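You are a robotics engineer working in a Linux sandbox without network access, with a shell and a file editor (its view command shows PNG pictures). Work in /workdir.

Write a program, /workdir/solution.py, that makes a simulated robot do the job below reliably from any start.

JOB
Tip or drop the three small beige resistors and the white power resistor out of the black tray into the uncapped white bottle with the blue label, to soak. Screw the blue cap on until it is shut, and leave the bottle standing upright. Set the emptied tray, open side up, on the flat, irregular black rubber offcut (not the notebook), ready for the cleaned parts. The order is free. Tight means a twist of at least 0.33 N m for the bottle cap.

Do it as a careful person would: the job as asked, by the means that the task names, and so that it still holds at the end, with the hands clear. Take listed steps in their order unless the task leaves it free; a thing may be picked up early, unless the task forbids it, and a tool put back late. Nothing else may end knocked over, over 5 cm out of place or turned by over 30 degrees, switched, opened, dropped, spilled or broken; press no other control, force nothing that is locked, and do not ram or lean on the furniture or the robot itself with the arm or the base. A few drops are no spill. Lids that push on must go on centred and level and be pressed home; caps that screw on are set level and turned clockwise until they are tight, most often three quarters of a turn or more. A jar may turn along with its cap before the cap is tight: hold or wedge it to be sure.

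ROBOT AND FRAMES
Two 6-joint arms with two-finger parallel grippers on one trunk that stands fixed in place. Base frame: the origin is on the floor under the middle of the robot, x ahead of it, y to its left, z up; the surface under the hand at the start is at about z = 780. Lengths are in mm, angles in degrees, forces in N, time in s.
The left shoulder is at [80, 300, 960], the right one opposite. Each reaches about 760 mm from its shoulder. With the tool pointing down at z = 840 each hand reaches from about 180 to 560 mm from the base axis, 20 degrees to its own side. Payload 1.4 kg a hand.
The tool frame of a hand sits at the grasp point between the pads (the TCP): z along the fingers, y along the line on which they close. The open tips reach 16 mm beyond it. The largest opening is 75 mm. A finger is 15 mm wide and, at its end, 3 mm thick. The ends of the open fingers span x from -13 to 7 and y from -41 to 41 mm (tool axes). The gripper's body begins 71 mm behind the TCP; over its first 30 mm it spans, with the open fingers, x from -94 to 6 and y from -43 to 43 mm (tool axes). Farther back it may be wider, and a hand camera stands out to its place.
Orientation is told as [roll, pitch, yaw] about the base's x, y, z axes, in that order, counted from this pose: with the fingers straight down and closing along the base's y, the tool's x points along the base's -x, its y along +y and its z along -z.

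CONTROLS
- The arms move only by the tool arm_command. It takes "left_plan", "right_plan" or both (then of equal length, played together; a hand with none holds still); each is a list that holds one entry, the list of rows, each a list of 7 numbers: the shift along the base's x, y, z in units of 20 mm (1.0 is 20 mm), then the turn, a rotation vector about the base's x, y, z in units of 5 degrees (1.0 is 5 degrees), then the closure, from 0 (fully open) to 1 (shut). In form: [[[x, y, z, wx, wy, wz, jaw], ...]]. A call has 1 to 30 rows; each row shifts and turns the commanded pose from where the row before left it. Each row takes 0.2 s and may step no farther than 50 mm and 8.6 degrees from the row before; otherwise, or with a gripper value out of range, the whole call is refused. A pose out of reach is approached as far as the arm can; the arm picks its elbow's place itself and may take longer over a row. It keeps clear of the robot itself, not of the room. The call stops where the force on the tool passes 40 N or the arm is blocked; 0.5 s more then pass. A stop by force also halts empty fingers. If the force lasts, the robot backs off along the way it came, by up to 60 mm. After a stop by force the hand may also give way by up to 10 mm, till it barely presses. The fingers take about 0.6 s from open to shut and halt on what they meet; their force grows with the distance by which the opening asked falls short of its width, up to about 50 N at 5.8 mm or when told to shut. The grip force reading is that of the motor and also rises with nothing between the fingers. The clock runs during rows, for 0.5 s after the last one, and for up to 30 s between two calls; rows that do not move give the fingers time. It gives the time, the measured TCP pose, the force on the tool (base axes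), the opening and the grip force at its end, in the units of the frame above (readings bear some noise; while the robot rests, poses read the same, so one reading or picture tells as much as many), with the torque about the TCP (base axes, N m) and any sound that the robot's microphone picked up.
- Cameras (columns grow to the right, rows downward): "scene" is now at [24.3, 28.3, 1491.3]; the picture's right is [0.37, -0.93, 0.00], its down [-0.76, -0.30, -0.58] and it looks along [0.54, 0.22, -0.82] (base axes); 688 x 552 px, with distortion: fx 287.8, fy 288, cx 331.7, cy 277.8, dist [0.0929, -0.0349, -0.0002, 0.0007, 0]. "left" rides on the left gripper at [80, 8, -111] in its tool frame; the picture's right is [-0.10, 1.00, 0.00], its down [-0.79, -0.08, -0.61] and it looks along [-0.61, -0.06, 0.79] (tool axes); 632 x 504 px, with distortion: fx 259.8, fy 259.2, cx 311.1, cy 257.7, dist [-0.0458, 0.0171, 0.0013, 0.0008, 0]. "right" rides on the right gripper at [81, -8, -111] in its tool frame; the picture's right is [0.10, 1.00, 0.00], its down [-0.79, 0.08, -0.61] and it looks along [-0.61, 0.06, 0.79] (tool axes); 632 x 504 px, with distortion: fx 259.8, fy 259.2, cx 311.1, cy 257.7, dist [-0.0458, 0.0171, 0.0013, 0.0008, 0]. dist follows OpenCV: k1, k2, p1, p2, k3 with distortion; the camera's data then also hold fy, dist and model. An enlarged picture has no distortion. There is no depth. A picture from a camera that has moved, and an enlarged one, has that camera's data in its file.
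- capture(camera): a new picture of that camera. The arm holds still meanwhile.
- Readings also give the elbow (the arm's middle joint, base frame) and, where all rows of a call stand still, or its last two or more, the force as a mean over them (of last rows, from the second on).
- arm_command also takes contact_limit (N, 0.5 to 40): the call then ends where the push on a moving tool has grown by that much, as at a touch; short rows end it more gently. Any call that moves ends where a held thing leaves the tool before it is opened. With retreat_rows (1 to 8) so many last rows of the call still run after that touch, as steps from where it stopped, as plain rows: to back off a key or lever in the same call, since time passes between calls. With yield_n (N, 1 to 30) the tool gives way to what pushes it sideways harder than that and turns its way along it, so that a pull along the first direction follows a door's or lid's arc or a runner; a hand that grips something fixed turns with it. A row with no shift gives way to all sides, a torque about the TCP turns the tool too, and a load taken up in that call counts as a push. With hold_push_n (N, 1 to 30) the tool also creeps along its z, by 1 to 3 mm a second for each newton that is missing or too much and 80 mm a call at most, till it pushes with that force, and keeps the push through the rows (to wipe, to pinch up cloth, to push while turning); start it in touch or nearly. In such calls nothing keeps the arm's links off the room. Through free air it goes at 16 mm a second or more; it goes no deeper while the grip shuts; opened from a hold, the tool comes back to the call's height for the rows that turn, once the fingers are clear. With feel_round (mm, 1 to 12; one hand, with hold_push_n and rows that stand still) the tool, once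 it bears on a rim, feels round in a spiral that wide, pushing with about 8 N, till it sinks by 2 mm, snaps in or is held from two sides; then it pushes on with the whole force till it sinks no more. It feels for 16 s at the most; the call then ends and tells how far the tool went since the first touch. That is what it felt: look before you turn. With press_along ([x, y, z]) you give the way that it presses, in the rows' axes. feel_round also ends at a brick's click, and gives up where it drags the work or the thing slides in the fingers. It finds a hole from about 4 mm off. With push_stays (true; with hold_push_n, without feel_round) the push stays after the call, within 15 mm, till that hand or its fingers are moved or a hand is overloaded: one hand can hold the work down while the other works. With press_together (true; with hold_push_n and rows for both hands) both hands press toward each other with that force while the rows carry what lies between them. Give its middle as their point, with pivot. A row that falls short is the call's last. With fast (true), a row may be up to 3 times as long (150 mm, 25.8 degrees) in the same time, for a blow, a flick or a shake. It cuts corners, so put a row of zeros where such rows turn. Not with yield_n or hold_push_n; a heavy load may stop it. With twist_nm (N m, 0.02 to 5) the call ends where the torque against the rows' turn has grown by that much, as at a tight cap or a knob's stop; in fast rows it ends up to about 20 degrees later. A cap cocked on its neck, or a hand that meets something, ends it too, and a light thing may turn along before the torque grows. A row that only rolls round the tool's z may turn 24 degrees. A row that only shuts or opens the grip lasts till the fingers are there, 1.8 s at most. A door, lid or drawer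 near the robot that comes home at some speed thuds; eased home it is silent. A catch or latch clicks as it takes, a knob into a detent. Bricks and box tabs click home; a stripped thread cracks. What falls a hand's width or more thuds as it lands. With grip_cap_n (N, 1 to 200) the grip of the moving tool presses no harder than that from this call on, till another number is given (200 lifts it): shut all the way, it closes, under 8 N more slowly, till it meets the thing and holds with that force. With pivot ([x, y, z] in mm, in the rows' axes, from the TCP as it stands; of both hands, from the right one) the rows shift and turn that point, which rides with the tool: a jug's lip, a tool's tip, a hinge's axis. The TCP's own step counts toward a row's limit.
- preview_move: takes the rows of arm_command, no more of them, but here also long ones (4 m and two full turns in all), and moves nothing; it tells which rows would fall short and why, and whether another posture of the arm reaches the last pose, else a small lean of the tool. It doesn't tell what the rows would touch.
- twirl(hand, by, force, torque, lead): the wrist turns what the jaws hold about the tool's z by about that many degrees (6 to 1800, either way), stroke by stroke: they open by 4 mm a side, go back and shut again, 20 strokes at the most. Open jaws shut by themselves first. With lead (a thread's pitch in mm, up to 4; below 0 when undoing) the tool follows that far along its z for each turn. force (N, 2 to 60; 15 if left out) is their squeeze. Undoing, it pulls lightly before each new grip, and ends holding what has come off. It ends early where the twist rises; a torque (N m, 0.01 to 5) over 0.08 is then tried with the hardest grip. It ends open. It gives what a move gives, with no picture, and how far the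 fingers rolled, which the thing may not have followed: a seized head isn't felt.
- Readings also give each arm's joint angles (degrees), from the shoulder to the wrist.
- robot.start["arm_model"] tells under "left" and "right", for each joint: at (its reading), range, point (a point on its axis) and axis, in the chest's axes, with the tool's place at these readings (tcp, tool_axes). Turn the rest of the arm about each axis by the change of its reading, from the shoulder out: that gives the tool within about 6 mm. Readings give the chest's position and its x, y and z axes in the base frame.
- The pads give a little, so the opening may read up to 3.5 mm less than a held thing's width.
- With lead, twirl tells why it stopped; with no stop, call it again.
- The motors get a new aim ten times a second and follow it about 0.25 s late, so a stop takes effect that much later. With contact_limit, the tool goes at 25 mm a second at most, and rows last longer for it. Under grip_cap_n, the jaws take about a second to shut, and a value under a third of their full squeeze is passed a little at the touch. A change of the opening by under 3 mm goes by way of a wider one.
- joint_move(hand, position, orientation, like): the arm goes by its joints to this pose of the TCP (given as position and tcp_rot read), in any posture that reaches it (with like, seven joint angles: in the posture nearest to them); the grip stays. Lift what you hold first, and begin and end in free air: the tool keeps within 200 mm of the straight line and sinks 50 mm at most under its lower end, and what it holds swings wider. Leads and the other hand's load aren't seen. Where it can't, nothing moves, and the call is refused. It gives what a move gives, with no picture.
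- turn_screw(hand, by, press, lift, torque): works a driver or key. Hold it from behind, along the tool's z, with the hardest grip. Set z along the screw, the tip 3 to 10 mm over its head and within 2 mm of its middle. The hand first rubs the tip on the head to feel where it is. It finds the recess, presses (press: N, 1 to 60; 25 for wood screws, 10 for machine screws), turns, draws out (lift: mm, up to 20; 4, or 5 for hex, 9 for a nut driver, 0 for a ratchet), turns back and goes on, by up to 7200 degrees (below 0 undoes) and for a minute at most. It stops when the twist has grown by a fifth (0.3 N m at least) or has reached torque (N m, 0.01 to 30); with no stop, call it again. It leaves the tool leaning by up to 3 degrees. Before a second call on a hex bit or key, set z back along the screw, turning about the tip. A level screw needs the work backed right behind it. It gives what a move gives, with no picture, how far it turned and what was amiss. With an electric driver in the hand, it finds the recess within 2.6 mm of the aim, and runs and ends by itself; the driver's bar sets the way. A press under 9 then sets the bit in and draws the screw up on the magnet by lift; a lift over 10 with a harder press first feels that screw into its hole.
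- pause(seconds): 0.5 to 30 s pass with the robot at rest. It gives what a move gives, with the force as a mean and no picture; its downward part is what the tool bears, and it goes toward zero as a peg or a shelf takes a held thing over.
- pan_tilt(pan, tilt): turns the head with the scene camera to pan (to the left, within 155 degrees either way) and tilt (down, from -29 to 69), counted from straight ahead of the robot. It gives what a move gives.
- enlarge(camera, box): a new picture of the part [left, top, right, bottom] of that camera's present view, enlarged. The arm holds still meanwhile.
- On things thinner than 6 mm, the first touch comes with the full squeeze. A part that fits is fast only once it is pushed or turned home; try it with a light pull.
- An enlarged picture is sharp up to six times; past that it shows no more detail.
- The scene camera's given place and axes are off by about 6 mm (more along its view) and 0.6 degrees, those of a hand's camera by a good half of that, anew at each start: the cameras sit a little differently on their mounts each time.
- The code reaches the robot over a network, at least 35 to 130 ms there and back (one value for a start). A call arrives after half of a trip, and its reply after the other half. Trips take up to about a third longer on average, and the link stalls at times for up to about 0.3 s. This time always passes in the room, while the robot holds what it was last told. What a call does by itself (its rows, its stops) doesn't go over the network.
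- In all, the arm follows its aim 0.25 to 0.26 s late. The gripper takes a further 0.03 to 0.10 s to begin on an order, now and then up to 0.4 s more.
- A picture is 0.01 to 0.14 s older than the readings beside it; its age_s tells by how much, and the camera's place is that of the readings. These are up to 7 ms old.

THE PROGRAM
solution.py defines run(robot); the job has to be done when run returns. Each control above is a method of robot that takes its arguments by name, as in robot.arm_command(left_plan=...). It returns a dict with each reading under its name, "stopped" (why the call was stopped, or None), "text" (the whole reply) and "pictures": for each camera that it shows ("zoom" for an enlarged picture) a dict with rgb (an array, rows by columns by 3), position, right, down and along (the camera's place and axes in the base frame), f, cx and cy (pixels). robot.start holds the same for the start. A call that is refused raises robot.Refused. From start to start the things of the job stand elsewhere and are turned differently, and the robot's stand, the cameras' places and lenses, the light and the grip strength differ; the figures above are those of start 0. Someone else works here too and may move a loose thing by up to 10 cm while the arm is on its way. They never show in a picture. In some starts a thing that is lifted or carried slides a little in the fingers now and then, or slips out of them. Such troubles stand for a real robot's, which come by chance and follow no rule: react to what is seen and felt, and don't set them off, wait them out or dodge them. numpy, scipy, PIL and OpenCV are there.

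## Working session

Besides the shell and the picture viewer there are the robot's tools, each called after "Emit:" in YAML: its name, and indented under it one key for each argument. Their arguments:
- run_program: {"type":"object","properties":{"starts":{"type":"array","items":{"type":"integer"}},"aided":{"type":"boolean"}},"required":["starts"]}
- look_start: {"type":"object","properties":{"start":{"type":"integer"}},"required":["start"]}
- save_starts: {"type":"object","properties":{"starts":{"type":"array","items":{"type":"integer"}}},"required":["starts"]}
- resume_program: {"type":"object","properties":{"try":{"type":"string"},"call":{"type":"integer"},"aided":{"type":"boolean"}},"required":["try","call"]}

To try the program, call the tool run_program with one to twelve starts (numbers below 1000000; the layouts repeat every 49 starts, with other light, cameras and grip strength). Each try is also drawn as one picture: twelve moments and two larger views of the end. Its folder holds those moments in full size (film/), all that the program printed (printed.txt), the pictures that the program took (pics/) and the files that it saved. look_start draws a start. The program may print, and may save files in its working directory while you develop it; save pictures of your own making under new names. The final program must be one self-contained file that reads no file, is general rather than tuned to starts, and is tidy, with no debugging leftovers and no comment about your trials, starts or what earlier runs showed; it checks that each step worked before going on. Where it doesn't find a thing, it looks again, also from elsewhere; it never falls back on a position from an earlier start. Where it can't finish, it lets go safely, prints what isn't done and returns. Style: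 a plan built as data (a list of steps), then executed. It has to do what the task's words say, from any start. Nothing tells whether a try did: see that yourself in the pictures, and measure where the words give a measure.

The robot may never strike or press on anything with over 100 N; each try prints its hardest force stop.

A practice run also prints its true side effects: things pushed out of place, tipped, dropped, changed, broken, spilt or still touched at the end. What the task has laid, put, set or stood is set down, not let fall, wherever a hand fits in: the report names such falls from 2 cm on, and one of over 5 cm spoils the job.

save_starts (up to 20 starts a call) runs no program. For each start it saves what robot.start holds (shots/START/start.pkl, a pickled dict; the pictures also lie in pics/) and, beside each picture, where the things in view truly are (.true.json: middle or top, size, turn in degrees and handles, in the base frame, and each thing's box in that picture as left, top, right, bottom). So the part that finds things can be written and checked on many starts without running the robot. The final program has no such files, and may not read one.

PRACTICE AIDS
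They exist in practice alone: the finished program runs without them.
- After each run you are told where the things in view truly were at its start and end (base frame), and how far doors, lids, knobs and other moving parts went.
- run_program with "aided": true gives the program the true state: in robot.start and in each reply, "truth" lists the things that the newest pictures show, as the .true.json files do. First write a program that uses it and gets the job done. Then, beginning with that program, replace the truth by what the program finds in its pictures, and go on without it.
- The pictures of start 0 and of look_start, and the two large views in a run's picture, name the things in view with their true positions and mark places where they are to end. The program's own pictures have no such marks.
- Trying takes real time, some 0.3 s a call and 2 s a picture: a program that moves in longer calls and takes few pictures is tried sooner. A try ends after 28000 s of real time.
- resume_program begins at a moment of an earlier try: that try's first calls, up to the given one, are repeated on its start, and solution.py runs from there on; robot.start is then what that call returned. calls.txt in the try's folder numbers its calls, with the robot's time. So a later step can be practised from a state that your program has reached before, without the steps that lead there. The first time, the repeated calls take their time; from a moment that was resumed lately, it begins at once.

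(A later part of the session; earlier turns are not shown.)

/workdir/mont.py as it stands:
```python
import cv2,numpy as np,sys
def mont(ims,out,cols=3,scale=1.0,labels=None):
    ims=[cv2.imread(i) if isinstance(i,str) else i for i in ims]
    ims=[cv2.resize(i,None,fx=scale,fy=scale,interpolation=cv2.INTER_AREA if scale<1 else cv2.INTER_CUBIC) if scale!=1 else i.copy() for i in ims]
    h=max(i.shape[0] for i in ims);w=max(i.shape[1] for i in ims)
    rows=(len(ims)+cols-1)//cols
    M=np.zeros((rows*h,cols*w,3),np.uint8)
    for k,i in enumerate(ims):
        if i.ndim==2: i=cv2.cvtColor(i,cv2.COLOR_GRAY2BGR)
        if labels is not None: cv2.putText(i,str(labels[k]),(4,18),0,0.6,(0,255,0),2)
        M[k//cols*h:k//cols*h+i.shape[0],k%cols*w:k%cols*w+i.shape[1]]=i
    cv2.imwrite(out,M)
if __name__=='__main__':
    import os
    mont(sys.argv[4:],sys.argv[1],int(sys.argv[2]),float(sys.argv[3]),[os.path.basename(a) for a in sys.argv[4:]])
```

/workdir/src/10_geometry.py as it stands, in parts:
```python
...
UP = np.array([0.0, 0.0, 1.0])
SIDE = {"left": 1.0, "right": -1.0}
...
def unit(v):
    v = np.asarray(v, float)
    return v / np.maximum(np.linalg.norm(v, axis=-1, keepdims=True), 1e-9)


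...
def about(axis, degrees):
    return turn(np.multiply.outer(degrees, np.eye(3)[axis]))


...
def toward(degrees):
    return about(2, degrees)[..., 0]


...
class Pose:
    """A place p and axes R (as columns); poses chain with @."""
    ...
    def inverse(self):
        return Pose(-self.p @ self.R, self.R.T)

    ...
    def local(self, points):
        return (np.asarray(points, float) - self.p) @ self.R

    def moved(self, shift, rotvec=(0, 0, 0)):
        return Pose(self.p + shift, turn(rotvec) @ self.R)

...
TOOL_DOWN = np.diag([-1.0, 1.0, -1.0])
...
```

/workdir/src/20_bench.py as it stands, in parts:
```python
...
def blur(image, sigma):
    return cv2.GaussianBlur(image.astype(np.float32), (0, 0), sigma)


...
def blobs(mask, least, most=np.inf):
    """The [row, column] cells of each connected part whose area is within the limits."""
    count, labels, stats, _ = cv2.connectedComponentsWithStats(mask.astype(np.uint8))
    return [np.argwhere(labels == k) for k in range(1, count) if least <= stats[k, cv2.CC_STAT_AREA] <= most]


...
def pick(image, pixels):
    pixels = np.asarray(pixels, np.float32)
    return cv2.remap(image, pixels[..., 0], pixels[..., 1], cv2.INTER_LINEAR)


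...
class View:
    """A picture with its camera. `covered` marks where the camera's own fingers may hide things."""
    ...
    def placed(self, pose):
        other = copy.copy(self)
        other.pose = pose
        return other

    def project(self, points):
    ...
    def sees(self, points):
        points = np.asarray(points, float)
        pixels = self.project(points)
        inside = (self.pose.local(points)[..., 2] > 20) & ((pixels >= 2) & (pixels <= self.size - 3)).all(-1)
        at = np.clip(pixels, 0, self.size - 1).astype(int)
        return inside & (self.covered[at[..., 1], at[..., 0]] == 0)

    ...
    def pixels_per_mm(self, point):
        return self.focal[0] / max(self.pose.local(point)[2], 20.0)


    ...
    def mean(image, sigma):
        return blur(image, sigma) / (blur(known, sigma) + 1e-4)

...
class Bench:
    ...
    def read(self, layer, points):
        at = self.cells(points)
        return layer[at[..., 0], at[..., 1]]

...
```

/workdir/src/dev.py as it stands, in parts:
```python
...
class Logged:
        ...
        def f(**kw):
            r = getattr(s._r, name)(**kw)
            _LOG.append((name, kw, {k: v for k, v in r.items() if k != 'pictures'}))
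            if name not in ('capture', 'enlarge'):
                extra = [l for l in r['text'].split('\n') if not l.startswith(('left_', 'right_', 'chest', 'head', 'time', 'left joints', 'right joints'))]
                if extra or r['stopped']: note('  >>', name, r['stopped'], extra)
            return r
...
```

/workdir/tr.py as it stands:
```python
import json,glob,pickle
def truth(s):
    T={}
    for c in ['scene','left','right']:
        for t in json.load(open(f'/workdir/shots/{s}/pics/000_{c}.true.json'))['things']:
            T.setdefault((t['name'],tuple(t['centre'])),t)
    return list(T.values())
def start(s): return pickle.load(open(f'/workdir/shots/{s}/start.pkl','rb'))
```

```bash
cd /workdir; grep -v mount runs/007_start0/say.txt | cut -c1-200; grep mount runs/007_start*/say.txt | cut -d: -f2 | tr '\n' ' '; cat > lv.py <<'E'
import pickle,sys,glob,cv2,os,time
from mont import mont
for _f in sorted(glob.glob('/workdir/src/[1-8]*.py')): exec(compile(open(_f).read(),_f,'exec'))
np.set_printoptions(precision=2,suppress=True,linewidth=200)
Pose.__repr__ = lambda s: f"<{s.p.round(1)} x{s.R[:,0].round(2).tolist()} z{s.R[:,2].round(2).tolist()}>"
VERB=[False]
def note(*a):
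    if VERB[0]: print(*a)
def keep(n,v=None,**k): return v
def rundir(run):
    a=str(run).split('.'); return glob.glob(f'/workdir/runs/{int(a[0]):03d}_'+(f'start{a[1]}' if len(a)>1 else '*'))[0]
def loadall(run):
    D=pickle.load(open(rundir(run)+'/log.pkl','rb'))
    for d in D['kept']:
        for k,v in list(d.items()):
            if isinstance(v,tuple) and len(v)==3 and isinstance(v[0],str) and v[0]=='pose': d[k]=Pose(v[1],v[2])
        if 'view' in d:
            v=View.__new__(View); v.__dict__=d['view']; v.pose=Pose(*v.pose); d['view']=v
    return D
def load(run): return loadall(run)['kept']
def bgr(v,cover=False):
    im=v.rgb[:,:,::-1].copy()
    if cover: cv2.drawContours(im,cv2.findContours(v.covered,1,1)[0],-1,(0,255,255),1)
    return im
if __name__=='__main__':
    L=load(sys.argv[1])
    if len(sys.argv)==2: print(' '.join(f"{i}:{l['name']}" for i,l in enumerate(L)))
    else:
        ks=[int(k) for k in sys.argv[4:]]; ims=[]
        for k in ks:
            im=bgr(L[k]['view'],True)
            for p in L[k].get('marks',[]): cv2.circle(im,tuple(np.rint(p).astype(int).tolist()),1,(0,0,255),-1)
            ims.append(im)
        mont(ims,'v/a.png',int(sys.argv[2]),float(sys.argv[3]),[f"{k} {L[k]['name']}" for k in ks])
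E
echo; python lv.py 7.0; python lv.py 7.0 3 0.9 16 23 31 32 33 37
```

```text
[31]    match 0.67 [0, 0, 0]
[31] fix [-2.9  5.7 -0.9  1.6  0.4  0.6]
[34]    match 0.64 [0, 0, 0]
[34] fix [-0.4 -2.7 -0.3  0.1 -0.1 -0.2]
[51]    match 0.86 [0, 0, 0]
[51] fix [ 0.9  5.3 -0.3 -0.5  0.5 -0.1]
[55]    match 0.87 [0, 0, 0]
[55] fix [ 0.6  0.4  1.   0.1 -0.   0.3]
[59]    match 0.83 [0, 0, 0]
[59] fix [-2.   0.2 -0.3 -0.3 -0.1 -0.3]
[63]    match 0.81 [0, 0, 0]
[63] fix [ 0.5  1.9 -0.2  0.1  0.1  0.5]
[66]    settle [-1.6 -0.9 -5.4 -0.2  0.   0.2]
[67]    settle [-0.3  0.3 -1.7 -0.3  0.1 -0. ]
[68]    settle [-0.6  0.   0.  -0.3  0.1  0.1]
[72]    settle [ 0.2  2.1 -1.1  0.3 -0.4  0.1]
[73]    settle [-0.2  0.1 -0.9  0.  -0.1  0.2]
[74]    settle [-0.  -0.2  1.3 -0.2  0.1 -0. ]
[75]    settle [-0.3  0.   1.1 -0.2  0.1  0.1]
[76]    settle [-0.2 -0.1  1.  -0.2  0.1 -0. ]
[81]    settle [ 0.8  0.3 -6.7 -0.5  0.3 -0.1]
[82]    settle [-0.2  1.  -0.8  0.  -0.1 -0. ]
[83]    settle [-0.  -0.   0.   0.  -0.1 -0. ]
[87]    settle [-0.4  0.3  9.4  0.6 -0.7 -0.1]
[88]    settle [-0.2 -0.7  4.9  0.1 -0.1 -0.1]
[89]    settle [-0.5 -0.1 -2.4 -0.4  0.3  0.4]
[90]    settle [-0.5  0.1 -1.7 -0.2  0.  -0. ]
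[91]    settle [ 0.1 -0.5 -1.5  0.   0.2 -0. ]
[96]    settle [ 0.3  0.5 -8.4 -0.5  0.5 -0. ]
[97]    settle [-0.   0.2 -2.6  0.  -0.1  0.1]
[98]    settle [ 0.3 -0.1  1.3  0.2 -0.2  0.1]
[99]    settle [-0.  -0.   1.3  0.1 -0.2 -0. ]
[100]    settle [-0.  -0.   1.1  0.1 -0.2 -0. ]
[31] mount [  80.2    8.7 -111.4] [34] mount [  80.3    8.7 -110.8] [51] mount [  80.    -8.  -110.9] [55] mount [  80.    -7.6 -111.2] [59] mount [  80.3   -8.2 -110.8] [63] mount [  79.7   -8.  -110.9] [31] mount [  79.9    6.9 -111.1] [34] mount [  80.1    6.8 -111. ] [51] mount [  80.7   -8.  -111.1] [55] mount [  80.9   -8.2 -110.9] [59] mount [  80.8   -7.5 -110.6] [63] mount [  81.    -7.9 -111.1] 
0:scene 1:map 2:map 3:map 4:map 5:map 6:map 7:alcohol bottle 8:screw tray 9:bottle cap 10:antistatic rubber offcut 11:tips 12:tips 13:tips 14:top 15:top 16:topz 17:tips 18:tips 19:tips 20:tray 21:trayz 22:tray 23:trayz 24:tray 25:trayz 26:tray 27:trayz 28:side 29:sidez 30:side 31:sidez 32:side 33:sidez 34:side 35:sidez 36:side 37:sidez
```

View /workdir/v/a.png

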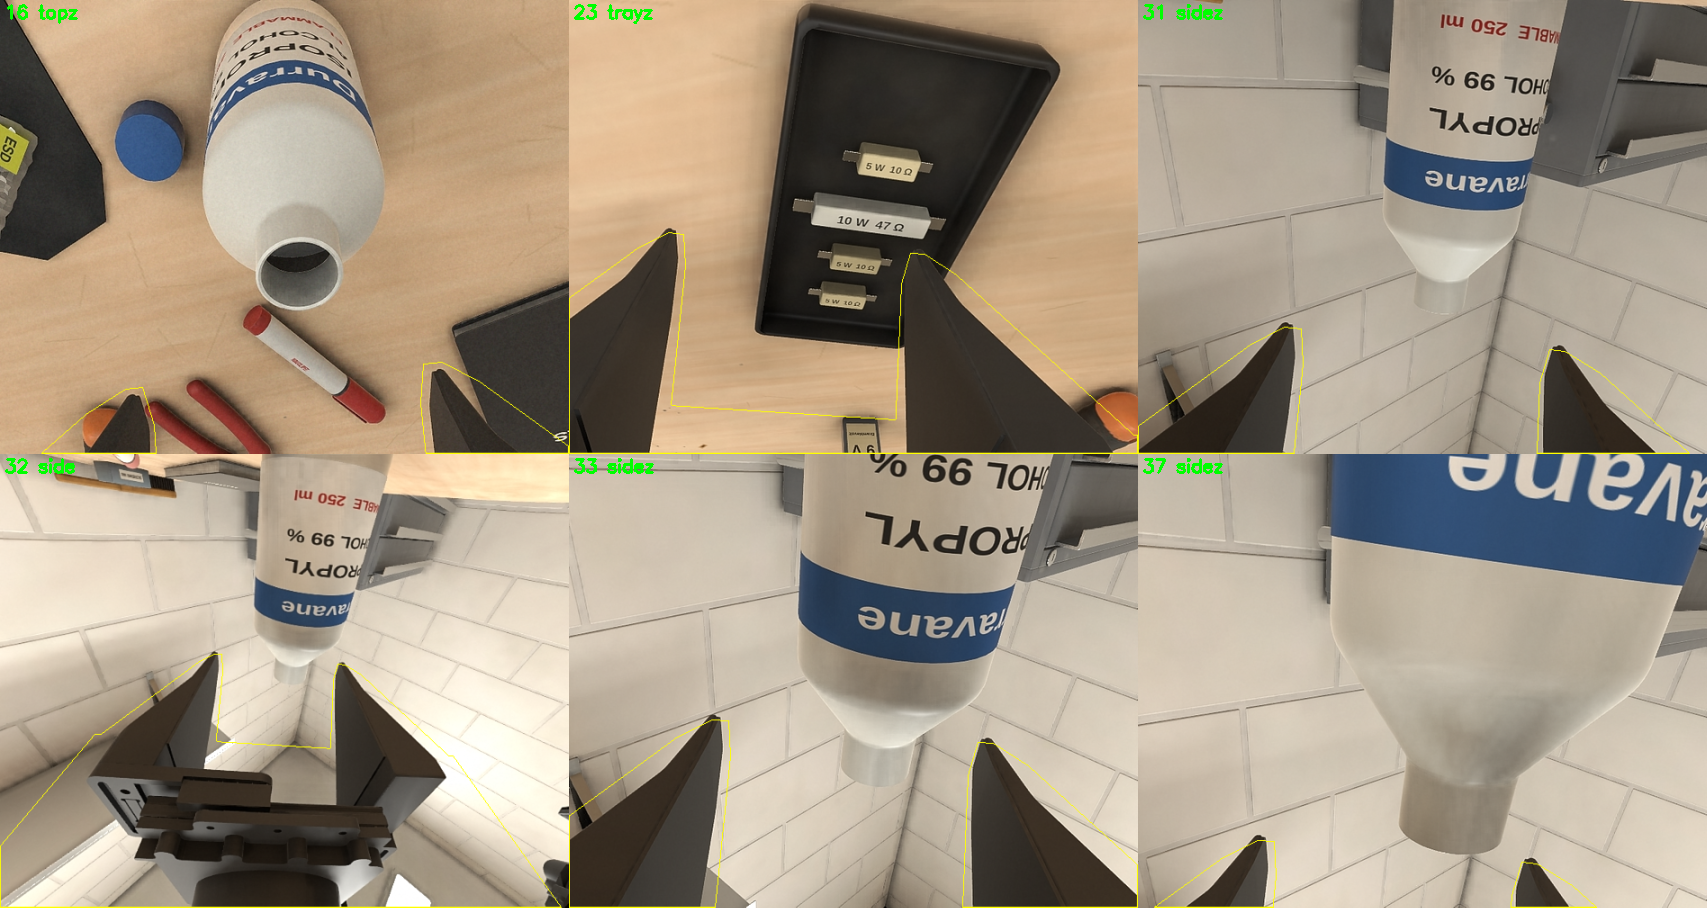

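```bash
cd /workdir; cat > src/30_shapes.py <<'E'
# ---------------------------------------------------------------- shapes and their outlines

Edges = namedtuple("Edges", "points tangents inward colour")
Fit = namedtuple("Fit", "pose support")
DARK, BRIGHT, BLUE, ANY = (-0.58, -0.58, -0.58), (0.58, 0.58, 0.58), (-1.0, 0.0, 0.8), (0.0, 0.0, 0.0)


def ring(radius, z, count=72):
    return toward(np.arange(count) * 360 / count) * radius + z * UP


def rounded_box(half_x, half_y, z, corner):
    arc = ring(corner, z, 12) @ about(2, 15).T
    return arc + np.sign(arc) * [half_x - 0.966 * corner, half_y - 0.966 * corner, 0]


def flatten(points, eye):
    """The points as an eye that looks at the origin sees them."""
    ahead = unit(-eye)
    right = unit(np.cross(ahead, [0.3, 0.2, 0.9]))
    rays = points - eye
    return (100 * rays @ np.array([right, np.cross(ahead, right)]).T / (rays @ ahead)[:, None]).astype(np.float32)


def silhouette(corners, eye, spacing, colour):
    """Evenly spaced samples of the outline of a convex solid."""
    loop = corners[cv2.convexHull(flatten(corners, eye), returnPoints=False)[:, 0]]
    sides, flat = np.roll(loop, -1, 0) - loop, flatten(loop, eye)
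    lengths = np.linalg.norm(np.roll(flat, -1, 0) - flat, axis=1) * np.linalg.norm(eye) / 100
    at = np.interp(np.arange(0.01, lengths.sum() - 0.01, spacing), np.r_[0, np.cumsum(lengths)], np.arange(len(loop) + 1))
    side = at.astype(int)
    points = loop[side] + sides[side] * (at - side)[:, None]
    return Edges(points, unit(sides[side]), unit(corners.mean(0) - points), np.tile(colour, (len(at), 1)))


def circle_edges(radius, z, count, colour, inward=None):
    points = ring(radius, z, count)
    outward = unit(points * [1, 1, 0])
    inward = -outward if inward is None else np.tile(inward, (count, 1))
    return Edges(points, np.cross(UP, outward), inward, np.tile(colour, (count, 1)))


def within(points, corners, eye, margin=0.0):
    """Which points lie inside the outline of a convex solid, as the eye sees them."""
    hull = cv2.convexHull(flatten(corners, eye))
    depth = [cv2.pointPolygonTest(hull, (float(u), float(v)), True) for u, v in flatten(points, eye)]
    return np.array(depth) * np.linalg.norm(eye) / 100 > -margin


def only(edges, chosen):
    return Edges(*(column[chosen] for column in edges))


def joined(parts):
    return Edges(*(np.vstack(columns) for columns in zip(*parts)))


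class Solid:
    """A convex thing; its origin is the middle of its foot unless told otherwise."""

    def __init__(self, name, corners, spacing, colour):
        self.name, self.corners, self.spacing, self.colour = name, np.vstack(corners), spacing, colour

    def edges(self, eye):
        return silhouette(self.corners, eye, self.spacing, self.colour)


class Resistor(Solid):
    """A square ceramic body along x with a flat tab at each end; the origin is its middle."""

    def __init__(self, name, body, side, length):
        self.body, self.side, self.length = body, side, length
        ends = [rounded_box(side / 2 - inset, side / 2 - inset, sign * (body / 2 - 0.6 + inset), 0.8)
                for sign in (-1, 1) for inset in (0, 0.6)]
        super().__init__(name, [end[:, [2, 0, 1]] for end in ends], 0.8, ANY)

    def edges(self, eye):
        edges = super().edges(eye)
        on_end = abs(edges.points[:, 0]) > self.body / 2 - 0.7
        return only(edges, ~(on_end & (abs(edges.points[:, 1:]).min(1) < 2.0)))


class Bottle:
    name = "bottle"
    RADIUS, HEIGHT, NECK, MOUTH, BAND = 31.0, 145.0, 13.0, 11.5, (68.0, 87.0)
    PROFILE = [(28.0, 0.0), (31.0, 3.0), (31.0, 100.0), (29.5, 106.0), (13.0, 128.0)]

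    def __init__(self, capped=False):
        self.capped = capped
        self.body = np.vstack([ring(radius, z) for radius, z in self.PROFILE])
        self.neck = np.vstack([ring(self.NECK, z) for z in (self.PROFILE[-1][1], self.HEIGHT)])

    def edges(self, eye):
        body, neck = silhouette(self.body, eye, 2.5, ANY), silhouette(self.neck, eye, 1.2, ANY)
        parts = [only(body, ~within(body.points, self.neck, eye, 4.0 if self.capped else 1.0))]
        for z, inward in zip(self.BAND, (UP, -UP)):
            band = circle_edges(self.RADIUS, z, 90, BLUE, inward)
            facing = (unit(eye - band.points) * unit(band.points * [1, 1, 0])).sum(1)
            parts.append(only(band, facing > 0.15))
        if not self.capped:
            parts.append(only(neck, ~within(neck.points, self.body, eye, 0.5)))
            if eye[2] > self.HEIGHT + 40:
                parts.append(circle_edges(self.MOUTH, self.HEIGHT, 60, DARK))
        return joined(parts)

    def gap(self, points):
        """How far points (in the bottle's frame) are from its surface, counting a cap on its neck."""
        radii, heights = np.array(self.PROFILE + [(CAP_RADIUS, 131.0), (CAP_RADIUS, self.HEIGHT + 3)]).T
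        z = np.linspace(0, heights[-1], 38)
        out = np.linalg.norm(points[..., :2], axis=-1, keepdims=True) - np.interp(z, heights, radii)
        return np.hypot(out.clip(0), points[..., 2:] - z).min(-1)


CAP_RADIUS, CAP_HEIGHT = 15.5, 15.0
TRAY_HALF, TRAY_HEIGHT, TRAY_FLOOR, TRAY_WALL = np.array([75.0, 41.0]), 16.0, 4.0, 3.0
BOTTLE, CAPPED_BOTTLE = Bottle(), Bottle(capped=True)
CAP = Solid("cap", [ring(CAP_RADIUS, 0), ring(CAP_RADIUS, CAP_HEIGHT)], 1.0, BLUE)
TRAY = Solid("tray", [rounded_box(*TRAY_HALF, 0, 5), rounded_box(*TRAY_HALF, TRAY_HEIGHT, 5)], 2.5, DARK)
SMALL_RESISTOR = Resistor("small resistor", 22.0, 9.0, 34.0)
POWER_RESISTOR = Resistor("power resistor", 48.0, 10.0, 64.0)


def find_edges(view, image, edges, pose, reach):
    """Seeks each sample's edge across the outline; gives normals, found pixels and their strength."""
    pixels, ahead, inside = (view.project(pose.at(edges.points + 0.2 * way)) for way in (0, edges.tangents, edges.inward))
    along = unit(ahead - pixels)
    normals = along[:, ::-1] * [1, -1]
    normals *= np.where((normals * (inside - pixels)).sum(1, keepdims=True) < 0, -1, 1)
    span = max(reach * view.pixels_per_mm(pose.p), 2.5)
    steps = 0.5 * np.arange(-int(2 * span) - 2, int(2 * span) + 3)
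    across = pixels[:, None] + steps[:, None] * normals[:, None]
    profile = np.mean([pick(image, across + aside * along[:, None]) for aside in (-2, 0, 2)], 0)
    rise, steps = profile[:, 4:] - profile[:, :-4], steps[2:-2]
    contrast = np.where(edges.colour.any(1)[:, None], np.einsum("nsc,nc->ns", rise, edges.colour),
                        np.linalg.norm(rise, axis=-1)).clip(0)
    peak = np.pad((contrast[:, 1:-1] >= contrast[:, 2:]) & (contrast[:, 1:-1] > contrast[:, :-2]), ((0, 0), (1, 1)))
    best = (peak * np.sqrt(contrast) * np.exp(-0.5 * (steps / span) ** 2)).argmax(1).clip(1, len(steps) - 2)
    before, at, after = (contrast[np.arange(len(best)), best + k] for k in (-1, 0, 1))
    offset = steps[best] + 0.25 * np.clip((after - before) / np.maximum(2 * at - before - after, 1e-3), -2, 2)
    return normals, pixels + normals * offset[:, None], at * peak[np.arange(len(best)), best]


def fit_outline(view, shape, guess, spread, reach, frame=None):
    """Shifts and turns a shape, by about `spread` in the axes of `frame`, till its outline lies on the picture's edges."""
    image, frame = blur(view.rgb, 0.8), np.eye(3) if frame is None else frame
    spread, state, support = np.array(spread, float), np.zeros(6), 0.0
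    scale = view.pixels_per_mm(guess.p)

    def posed(u):
        return guess.moved(frame @ (u * spread)[:3], frame @ (u * spread)[3:])

    for span in np.geomspace(reach, 1.0, 6):
        pose = posed(state)
        whole = shape.edges(pose.local(view.pose.p))
        edges = only(whole, view.sees(pose.at(whole.points)))
        if len(edges.points) < max(12, 0.2 * len(whole.points)):
            return Fit(pose, 0.0)
        normals, found, strength = find_edges(view, image, edges, pose, span)
        trust = np.clip((strength - 4) / 20, 0, 1)

        def miss(u):
            return ((view.project(posed(u).at(edges.points)) - found) * normals).sum(1)

        for tolerance in np.maximum(np.array([0.8, 0.4, 0.2]) * span * scale, 0.7):
            off = miss(state)
            slope = np.array([miss(state + 0.01 * step) - off for step in np.eye(6)]).T / 0.01
            weighted = slope.T * trust / (1 + (off / tolerance) ** 2) ** 2 / (4 + tolerance ** 2)
            state = state - np.linalg.solve(weighted @ slope + np.eye(6), weighted @ off + state)
        support = float(np.mean((strength > 7) & (abs(miss(state)) < max(1.0, 0.45 * scale))))
    fit_outline.last = edges, normals, found, strength, miss(state)  #DEV
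    return Fit(posed(state), support)


E
cat > t1.py <<'E'
from lv import *
D=loadall('7.0');L=D['kept'];T={t['name']:t for t in D['truth']}
def g(n,z=780,dy=0): return Pose([*T[n]['centre'][:2],z],about(2,T[n]['yaw']+dy))
def draw(v,sh,f,crop=None):
    im=bgr(v); e=sh.edges(f.pose.local(v.pose.p)); px=v.project(f.pose.at(e.points))
    for p in px: cv2.circle(im,tuple(np.rint(p*16).astype(int).tolist()),10,(0,0,255),-1,cv2.LINE_AA,4)
    return im
if __name__=='__main__':
  ims=[]
  for k,sh,gs in [(7,BOTTLE,g('alcohol bottle')),(16,BOTTLE,g('alcohol bottle')),(33,BOTTLE,g('alcohol bottle')),(37,BOTTLE,g('alcohol bottle')),(8,TRAY,g('screw tray',dy=90)),(23,TRAY,g('screw tray',dy=90))]:
    v=L[k]['view'];t=time.time();f=fit_outline(v,sh,gs,[10,10,8,1,1,3],14);print(k,f,time.time()-t); ims.append(draw(v,sh,f)[:,130:600])
  mont(ims,'v/a.png',3)
E
python t1.py
```

```text
7 Fit(pose=<[512.6 234.3 775.6] x[0.16, -0.99, -0.0] z[-0.0, -0.01, 1.0]>, support=0.6711864406779661) 0.037283897399902344
16 Fit(pose=<[511.8 232.4 778. ] x[0.15, -0.99, -0.0] z[-0.01, -0.0, 1.0]>, support=0.7651245551601423) 0.03499436378479004
33 Fit(pose=<[503.  234.7 784.8] x[0.16, -0.99, 0.02] z[0.03, 0.02, 1.0]>, support=0.911504424778761) 0.04255175590515137
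37 Fit(pose=<[486.5 215.3 783.9] x[0.16, -0.99, -0.02] z[0.02, -0.02, 1.0]>, support=0.616822429906542) 0.19162654876708984
8 Fit(pose=<[ 519.5 -107.   771.1] x[-0.94, 0.34, 0.01] z[0.01, -0.01, 1.0]>, support=1.0) 0.020627975463867188
23 Fit(pose=<[ 515.1 -106.1  777.3] x[-0.94, 0.35, 0.0] z[0.0, -0.0, 1.0]>, support=0.9620253164556962) 0.019866943359375
```

View /workdir/v/a.png

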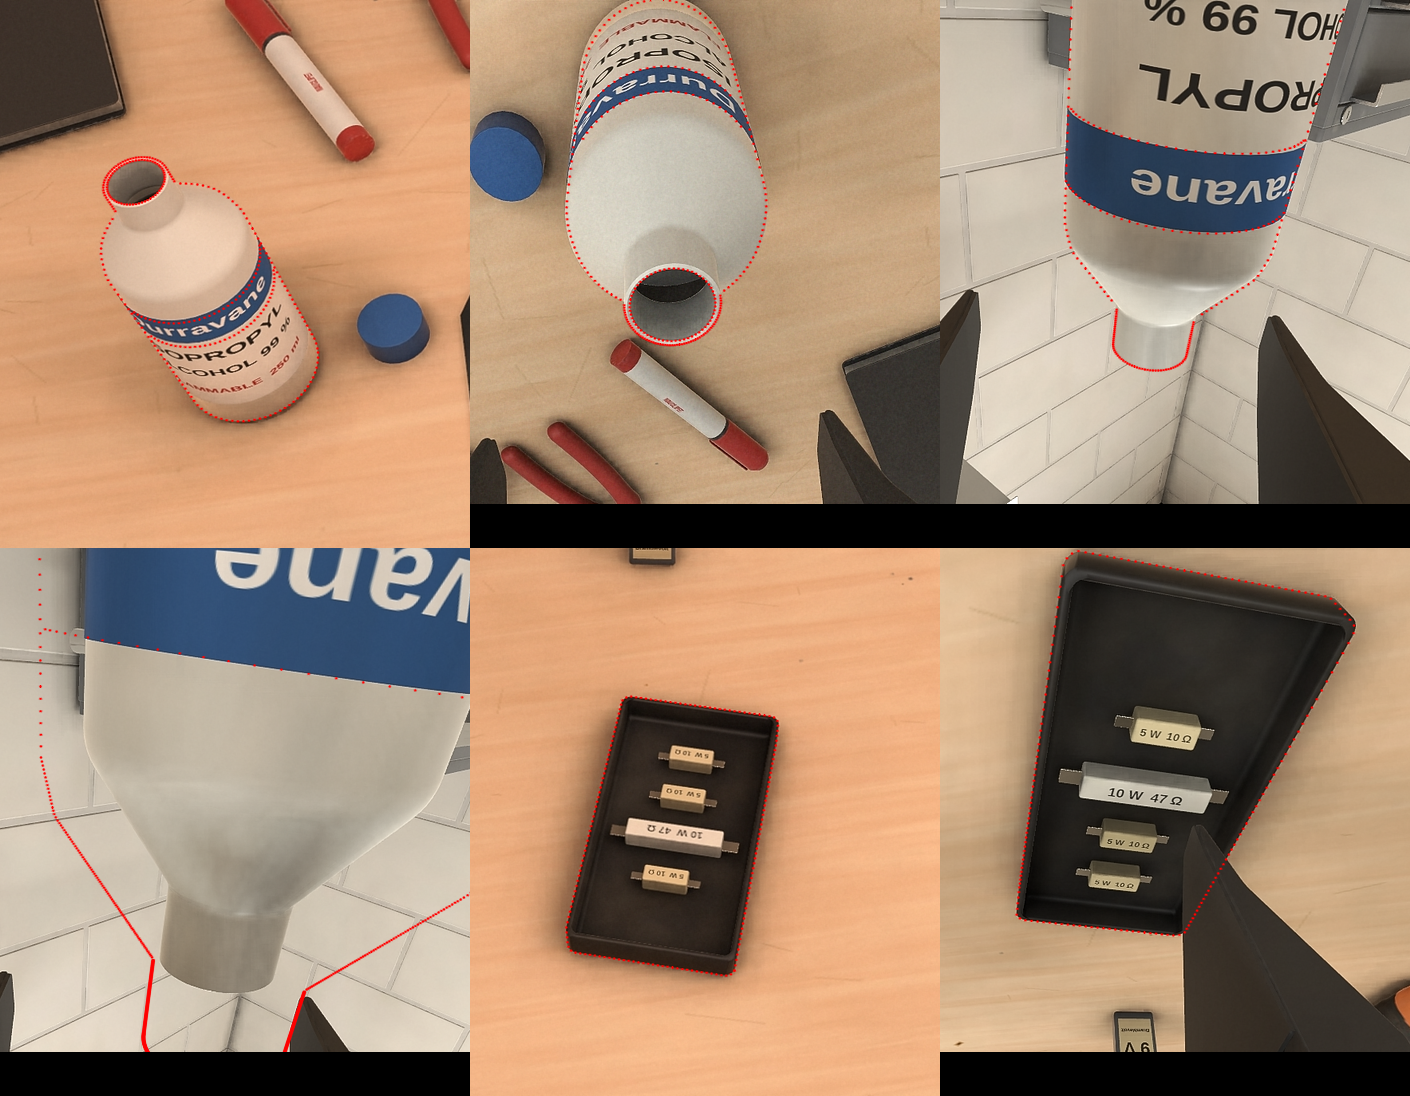

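```bash
cd /workdir; python - <<'E'
s=open('src/30_shapes.py').read()
s=s.replace('''def flatten(points, eye):
    """The points as an eye that looks at the origin sees them."""
    ahead = unit(-eye)
    right = unit(np.cross(ahead, [0.3, 0.2, 0.9]))
    rays = points - eye
    return (100 * rays @ np.array([right, np.cross(ahead, right)]).T / (rays @ ahead)[:, None]).astype(np.float32)
''','''def flatten(points, corners, eye):
    """The points as an eye that looks at a solid sees them, in mm at the solid's distance."""
    sight = corners.mean(0) - eye
    right = unit(np.cross(sight, [0.3, 0.2, 0.9]))
    rays = points - eye
    rays = rays * (sight @ sight) / (rays @ sight)[:, None]
    return (rays @ np.array([right, np.cross(unit(sight), right)]).T).astype(np.float32)
''')
s=s.replace('''    loop = corners[cv2.convexHull(flatten(corners, eye), returnPoints=False)[:, 0]]
    sides, flat = np.roll(loop, -1, 0) - loop, flatten(loop, eye)
    lengths = np.linalg.norm(np.roll(flat, -1, 0) - flat, axis=1) * np.linalg.norm(eye) / 100
''','''    loop = corners[cv2.convexHull(flatten(corners, corners, eye), returnPoints=False)[:, 0]]
    sides, flat = np.roll(loop, -1, 0) - loop, flatten(loop, corners, eye)
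    lengths = np.linalg.norm(np.roll(flat, -1, 0) - flat, axis=1)
''')
s=s.replace('''    hull = cv2.convexHull(flatten(corners, eye))
    depth = [cv2.pointPolygonTest(hull, (float(u), float(v)), True) for u, v in flatten(points, eye)]
    return np.array(depth) * np.linalg.norm(eye) / 100 > -margin
''','''    hull = cv2.convexHull(flatten(corners, corners, eye))
    return np.array([cv2.pointPolygonTest(hull, at, True) > -margin for at in flatten(points, corners, eye).tolist()])
''')
open('src/30_shapes.py','w').write(s)
E
cat > t2.py <<'E'
from lv import *
V=[]
for run in ['7.0','7.16']:
    D=loadall(run);T={t['name']:t for t in D['truth']}
    for l in D['kept']:
        if l['name'] in('alcohol bottle','topz','sidez'):
            v=l['view'];f=max([fit_outline(v,BOTTLE,Pose([*T['alcohol bottle']['centre'][:2],780+dz]),[10,10,8,1,1,.01],14) for dz in(-5,0,5)],key=lambda f:f.support)
            V.append([v,f.pose,l['name'],T['alcohol bottle']['centre']])
def mk(x):
    b=Bottle.__new__(Bottle);b.NECK,b.MOUTH=x[0],x[1];b.BAND=x[2],x[3]
    b.PROFILE=[(x[4],0),(31,3),(31,x[5]),(29.5,x[6]),(x[0],x[7])];b.__init__();return b
def cost(x,upd=False):
    b=mk(x);c=0
    for it in V:
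        f=fit_outline(it[0],b,Pose(it[1].p),[10,10,10,1,1,.01],3.5);e,n,fo,st,m=fit_outline.last
        m=m/it[0].pixels_per_mm(it[1].at([0,0,100]));c+=np.mean(np.log(1+(m/.15)**2)[st>7])
        if upd: it[1]=f.pose;print(it[2],f.pose.at([0,0,145])-[*it[3][:2],925],np.degrees(f.pose.R[:2,2]),round(f.support,2))
    return c
x=np.array([13,11.5,68,87,28,100,106,128.]);c=cost(x)
for st in [1,1,.5,.25]:
    for i in range(8):
        for s in(1,-1):
            while True:
                y=x.copy();y[i]+=s*st*(.3 if i<2 else 1);d=cost(y)
                if d>=c:break
                x,c=y,d
    print(x,c)
cost(x,True)
E
python t2.py
```

```text
[ 13.   11.5  69.   87.   29.  100.  107.  128. ] 20.622068716161884
[ 13.   11.5  69.   87.   27.  100.  107.  128. ] 20.366858622111423
[ 13.   11.5  68.5  87.   27.  100.  107.  128. ] 20.357099189732807
[ 13.    11.5   68.75  87.    27.25  99.5  107.25 128.25] 19.988939419495708
alcohol bottle [  7.12   9.48 -13.13] [-0.54 -0.22] 0.8
topz [-2.48  3.92 -2.54] [-0.29 -0.3 ] 0.83
sidez [-3.02 13.99  5.11] [0.28 0.33] 0.8
sidez [-8.3   6.68  6.39] [ 0.53 -0.27] 0.8
sidez [-7.2   8.61  4.18] [1.24 0.81] 0.81
sidez [-4.89 11.82  4.58] [0.84 0.93] 0.82
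sidez [-15.31  -2.67  -5.59] [-0.32  0.03] 0.7
alcohol bottle [ 3.29 -5.    8.67] [0.   0.23] 0.67
topz [ 7.55 -2.52  3.76] [0.22 0.01] 0.68
sidez [ 6.95 -7.6   3.63] [ 1.52 -0.45] 0.8
sidez [  4.35 -15.53   2.97] [ 0.91 -0.47] 0.79
sidez [  5.02 -14.13   2.23] [1.74 0.39] 0.89
sidez [  6.68 -10.57   3.  ] [1.4  0.61] 0.84
sidez [ -3.63 -30.97   3.33] [-0.31 -1.09] 0.74
```

```bash
cd /workdir; cat > t3.py <<'E'
from lv import *
def tips(v):
    g=blur(v.rgb.mean(-1),0.8); out=[]
    th=(np.percentile(g,3)+np.percentile(g,70))/2
    for b in sorted(blobs(g<th,3000),key=lambda b:b[:,1].mean()):
        px=b[:,::-1].astype(float); r=v.rays(px); el=np.arctan2(r[:,0],r[:,2])
        top=px[el>el.max()-2/v.focal[0]]; out.append(top.mean(0))
    return np.array(out)
ims=[]
for run in ['7.0','7.16']:
  for h in SIDE:
    rows=[]
    for l in load(run):
        if l['name']=='tips' and l['hand']==h:
            v=l['view'].placed(l['tool'].inverse()@l['view'].pose); t=tips(v); r=v.rays(t); r=r/r[:,2:]
            rows.append([l['width'],r[1,1]-r[0,1],*r.mean(0)[:2],r[1,0]-r[0,0]])
            if l['width']<25 and run=='7.0':
                im=bgr(v)
                for p in t: cv2.circle(im,tuple(np.rint(p).astype(int).tolist()),1,(0,0,255),-1)
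                ims.append(im[200:400,180:450])
    rows=np.array(rows); d,b=np.polyfit(rows[:,1],rows[:,0],1)
    print(run,h,'depth',d,'tip y',-b/2,'tip by nominal',v.pose.p+np.r_[rows[:,2:4].mean(0),1]*d,rows[:,0],rows[:,0]-d*rows[:,1]-b,rows[:,3]*d)
mont(ims,'v/a.png',2,2)
from tr import start
for h in SIDE:
    A=[]
    for s in range(39):
        d=start(s);v=View(d['pictures'][h]);P=Pose(d[h+'_position'],Rotation.from_euler('xyz',d[h+'_tcp_rot'],degrees=True).as_matrix()@TOOL_DOWN)
        v=v.placed(P.inverse()@v.pose);g=v.rgb.mean(-1);o=[]
        for y in(-39,39):
            c=v.project([2,y,16]).astype(int);w=g[c[1]-25:c[1]+25,c[0]-20:c[0]+20]
            if w[:8].min()<110: break
            b=np.argwhere(w<110);t=b[b[:,0]<=b[:,0].min()].mean(0)[::-1]+c-[20,25];o.append(t)
        if len(o)==2:
            r=v.rays(np.array(o));X=v.pose.p+r/r[:,2:]*(16-v.pose.p[2]);A.append([*X.mean(0)[:2],X[1,1]-X[0,1]])
    print(h,len(A),np.median(A,0),np.mean(A,0),np.std(A,0))
E
python t3.py
```

```text
Traceback (most recent call last):
  File "/workdir/t3.py", line 16, in <module>
    rows.append([l['width'],r[1,1]-r[0,1],*r.mean(0)[:2],r[1,0]-r[0,0]])
                            ~^^^^^
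IndexError: index 1 is out of bounds for axis 0 with size 1
```

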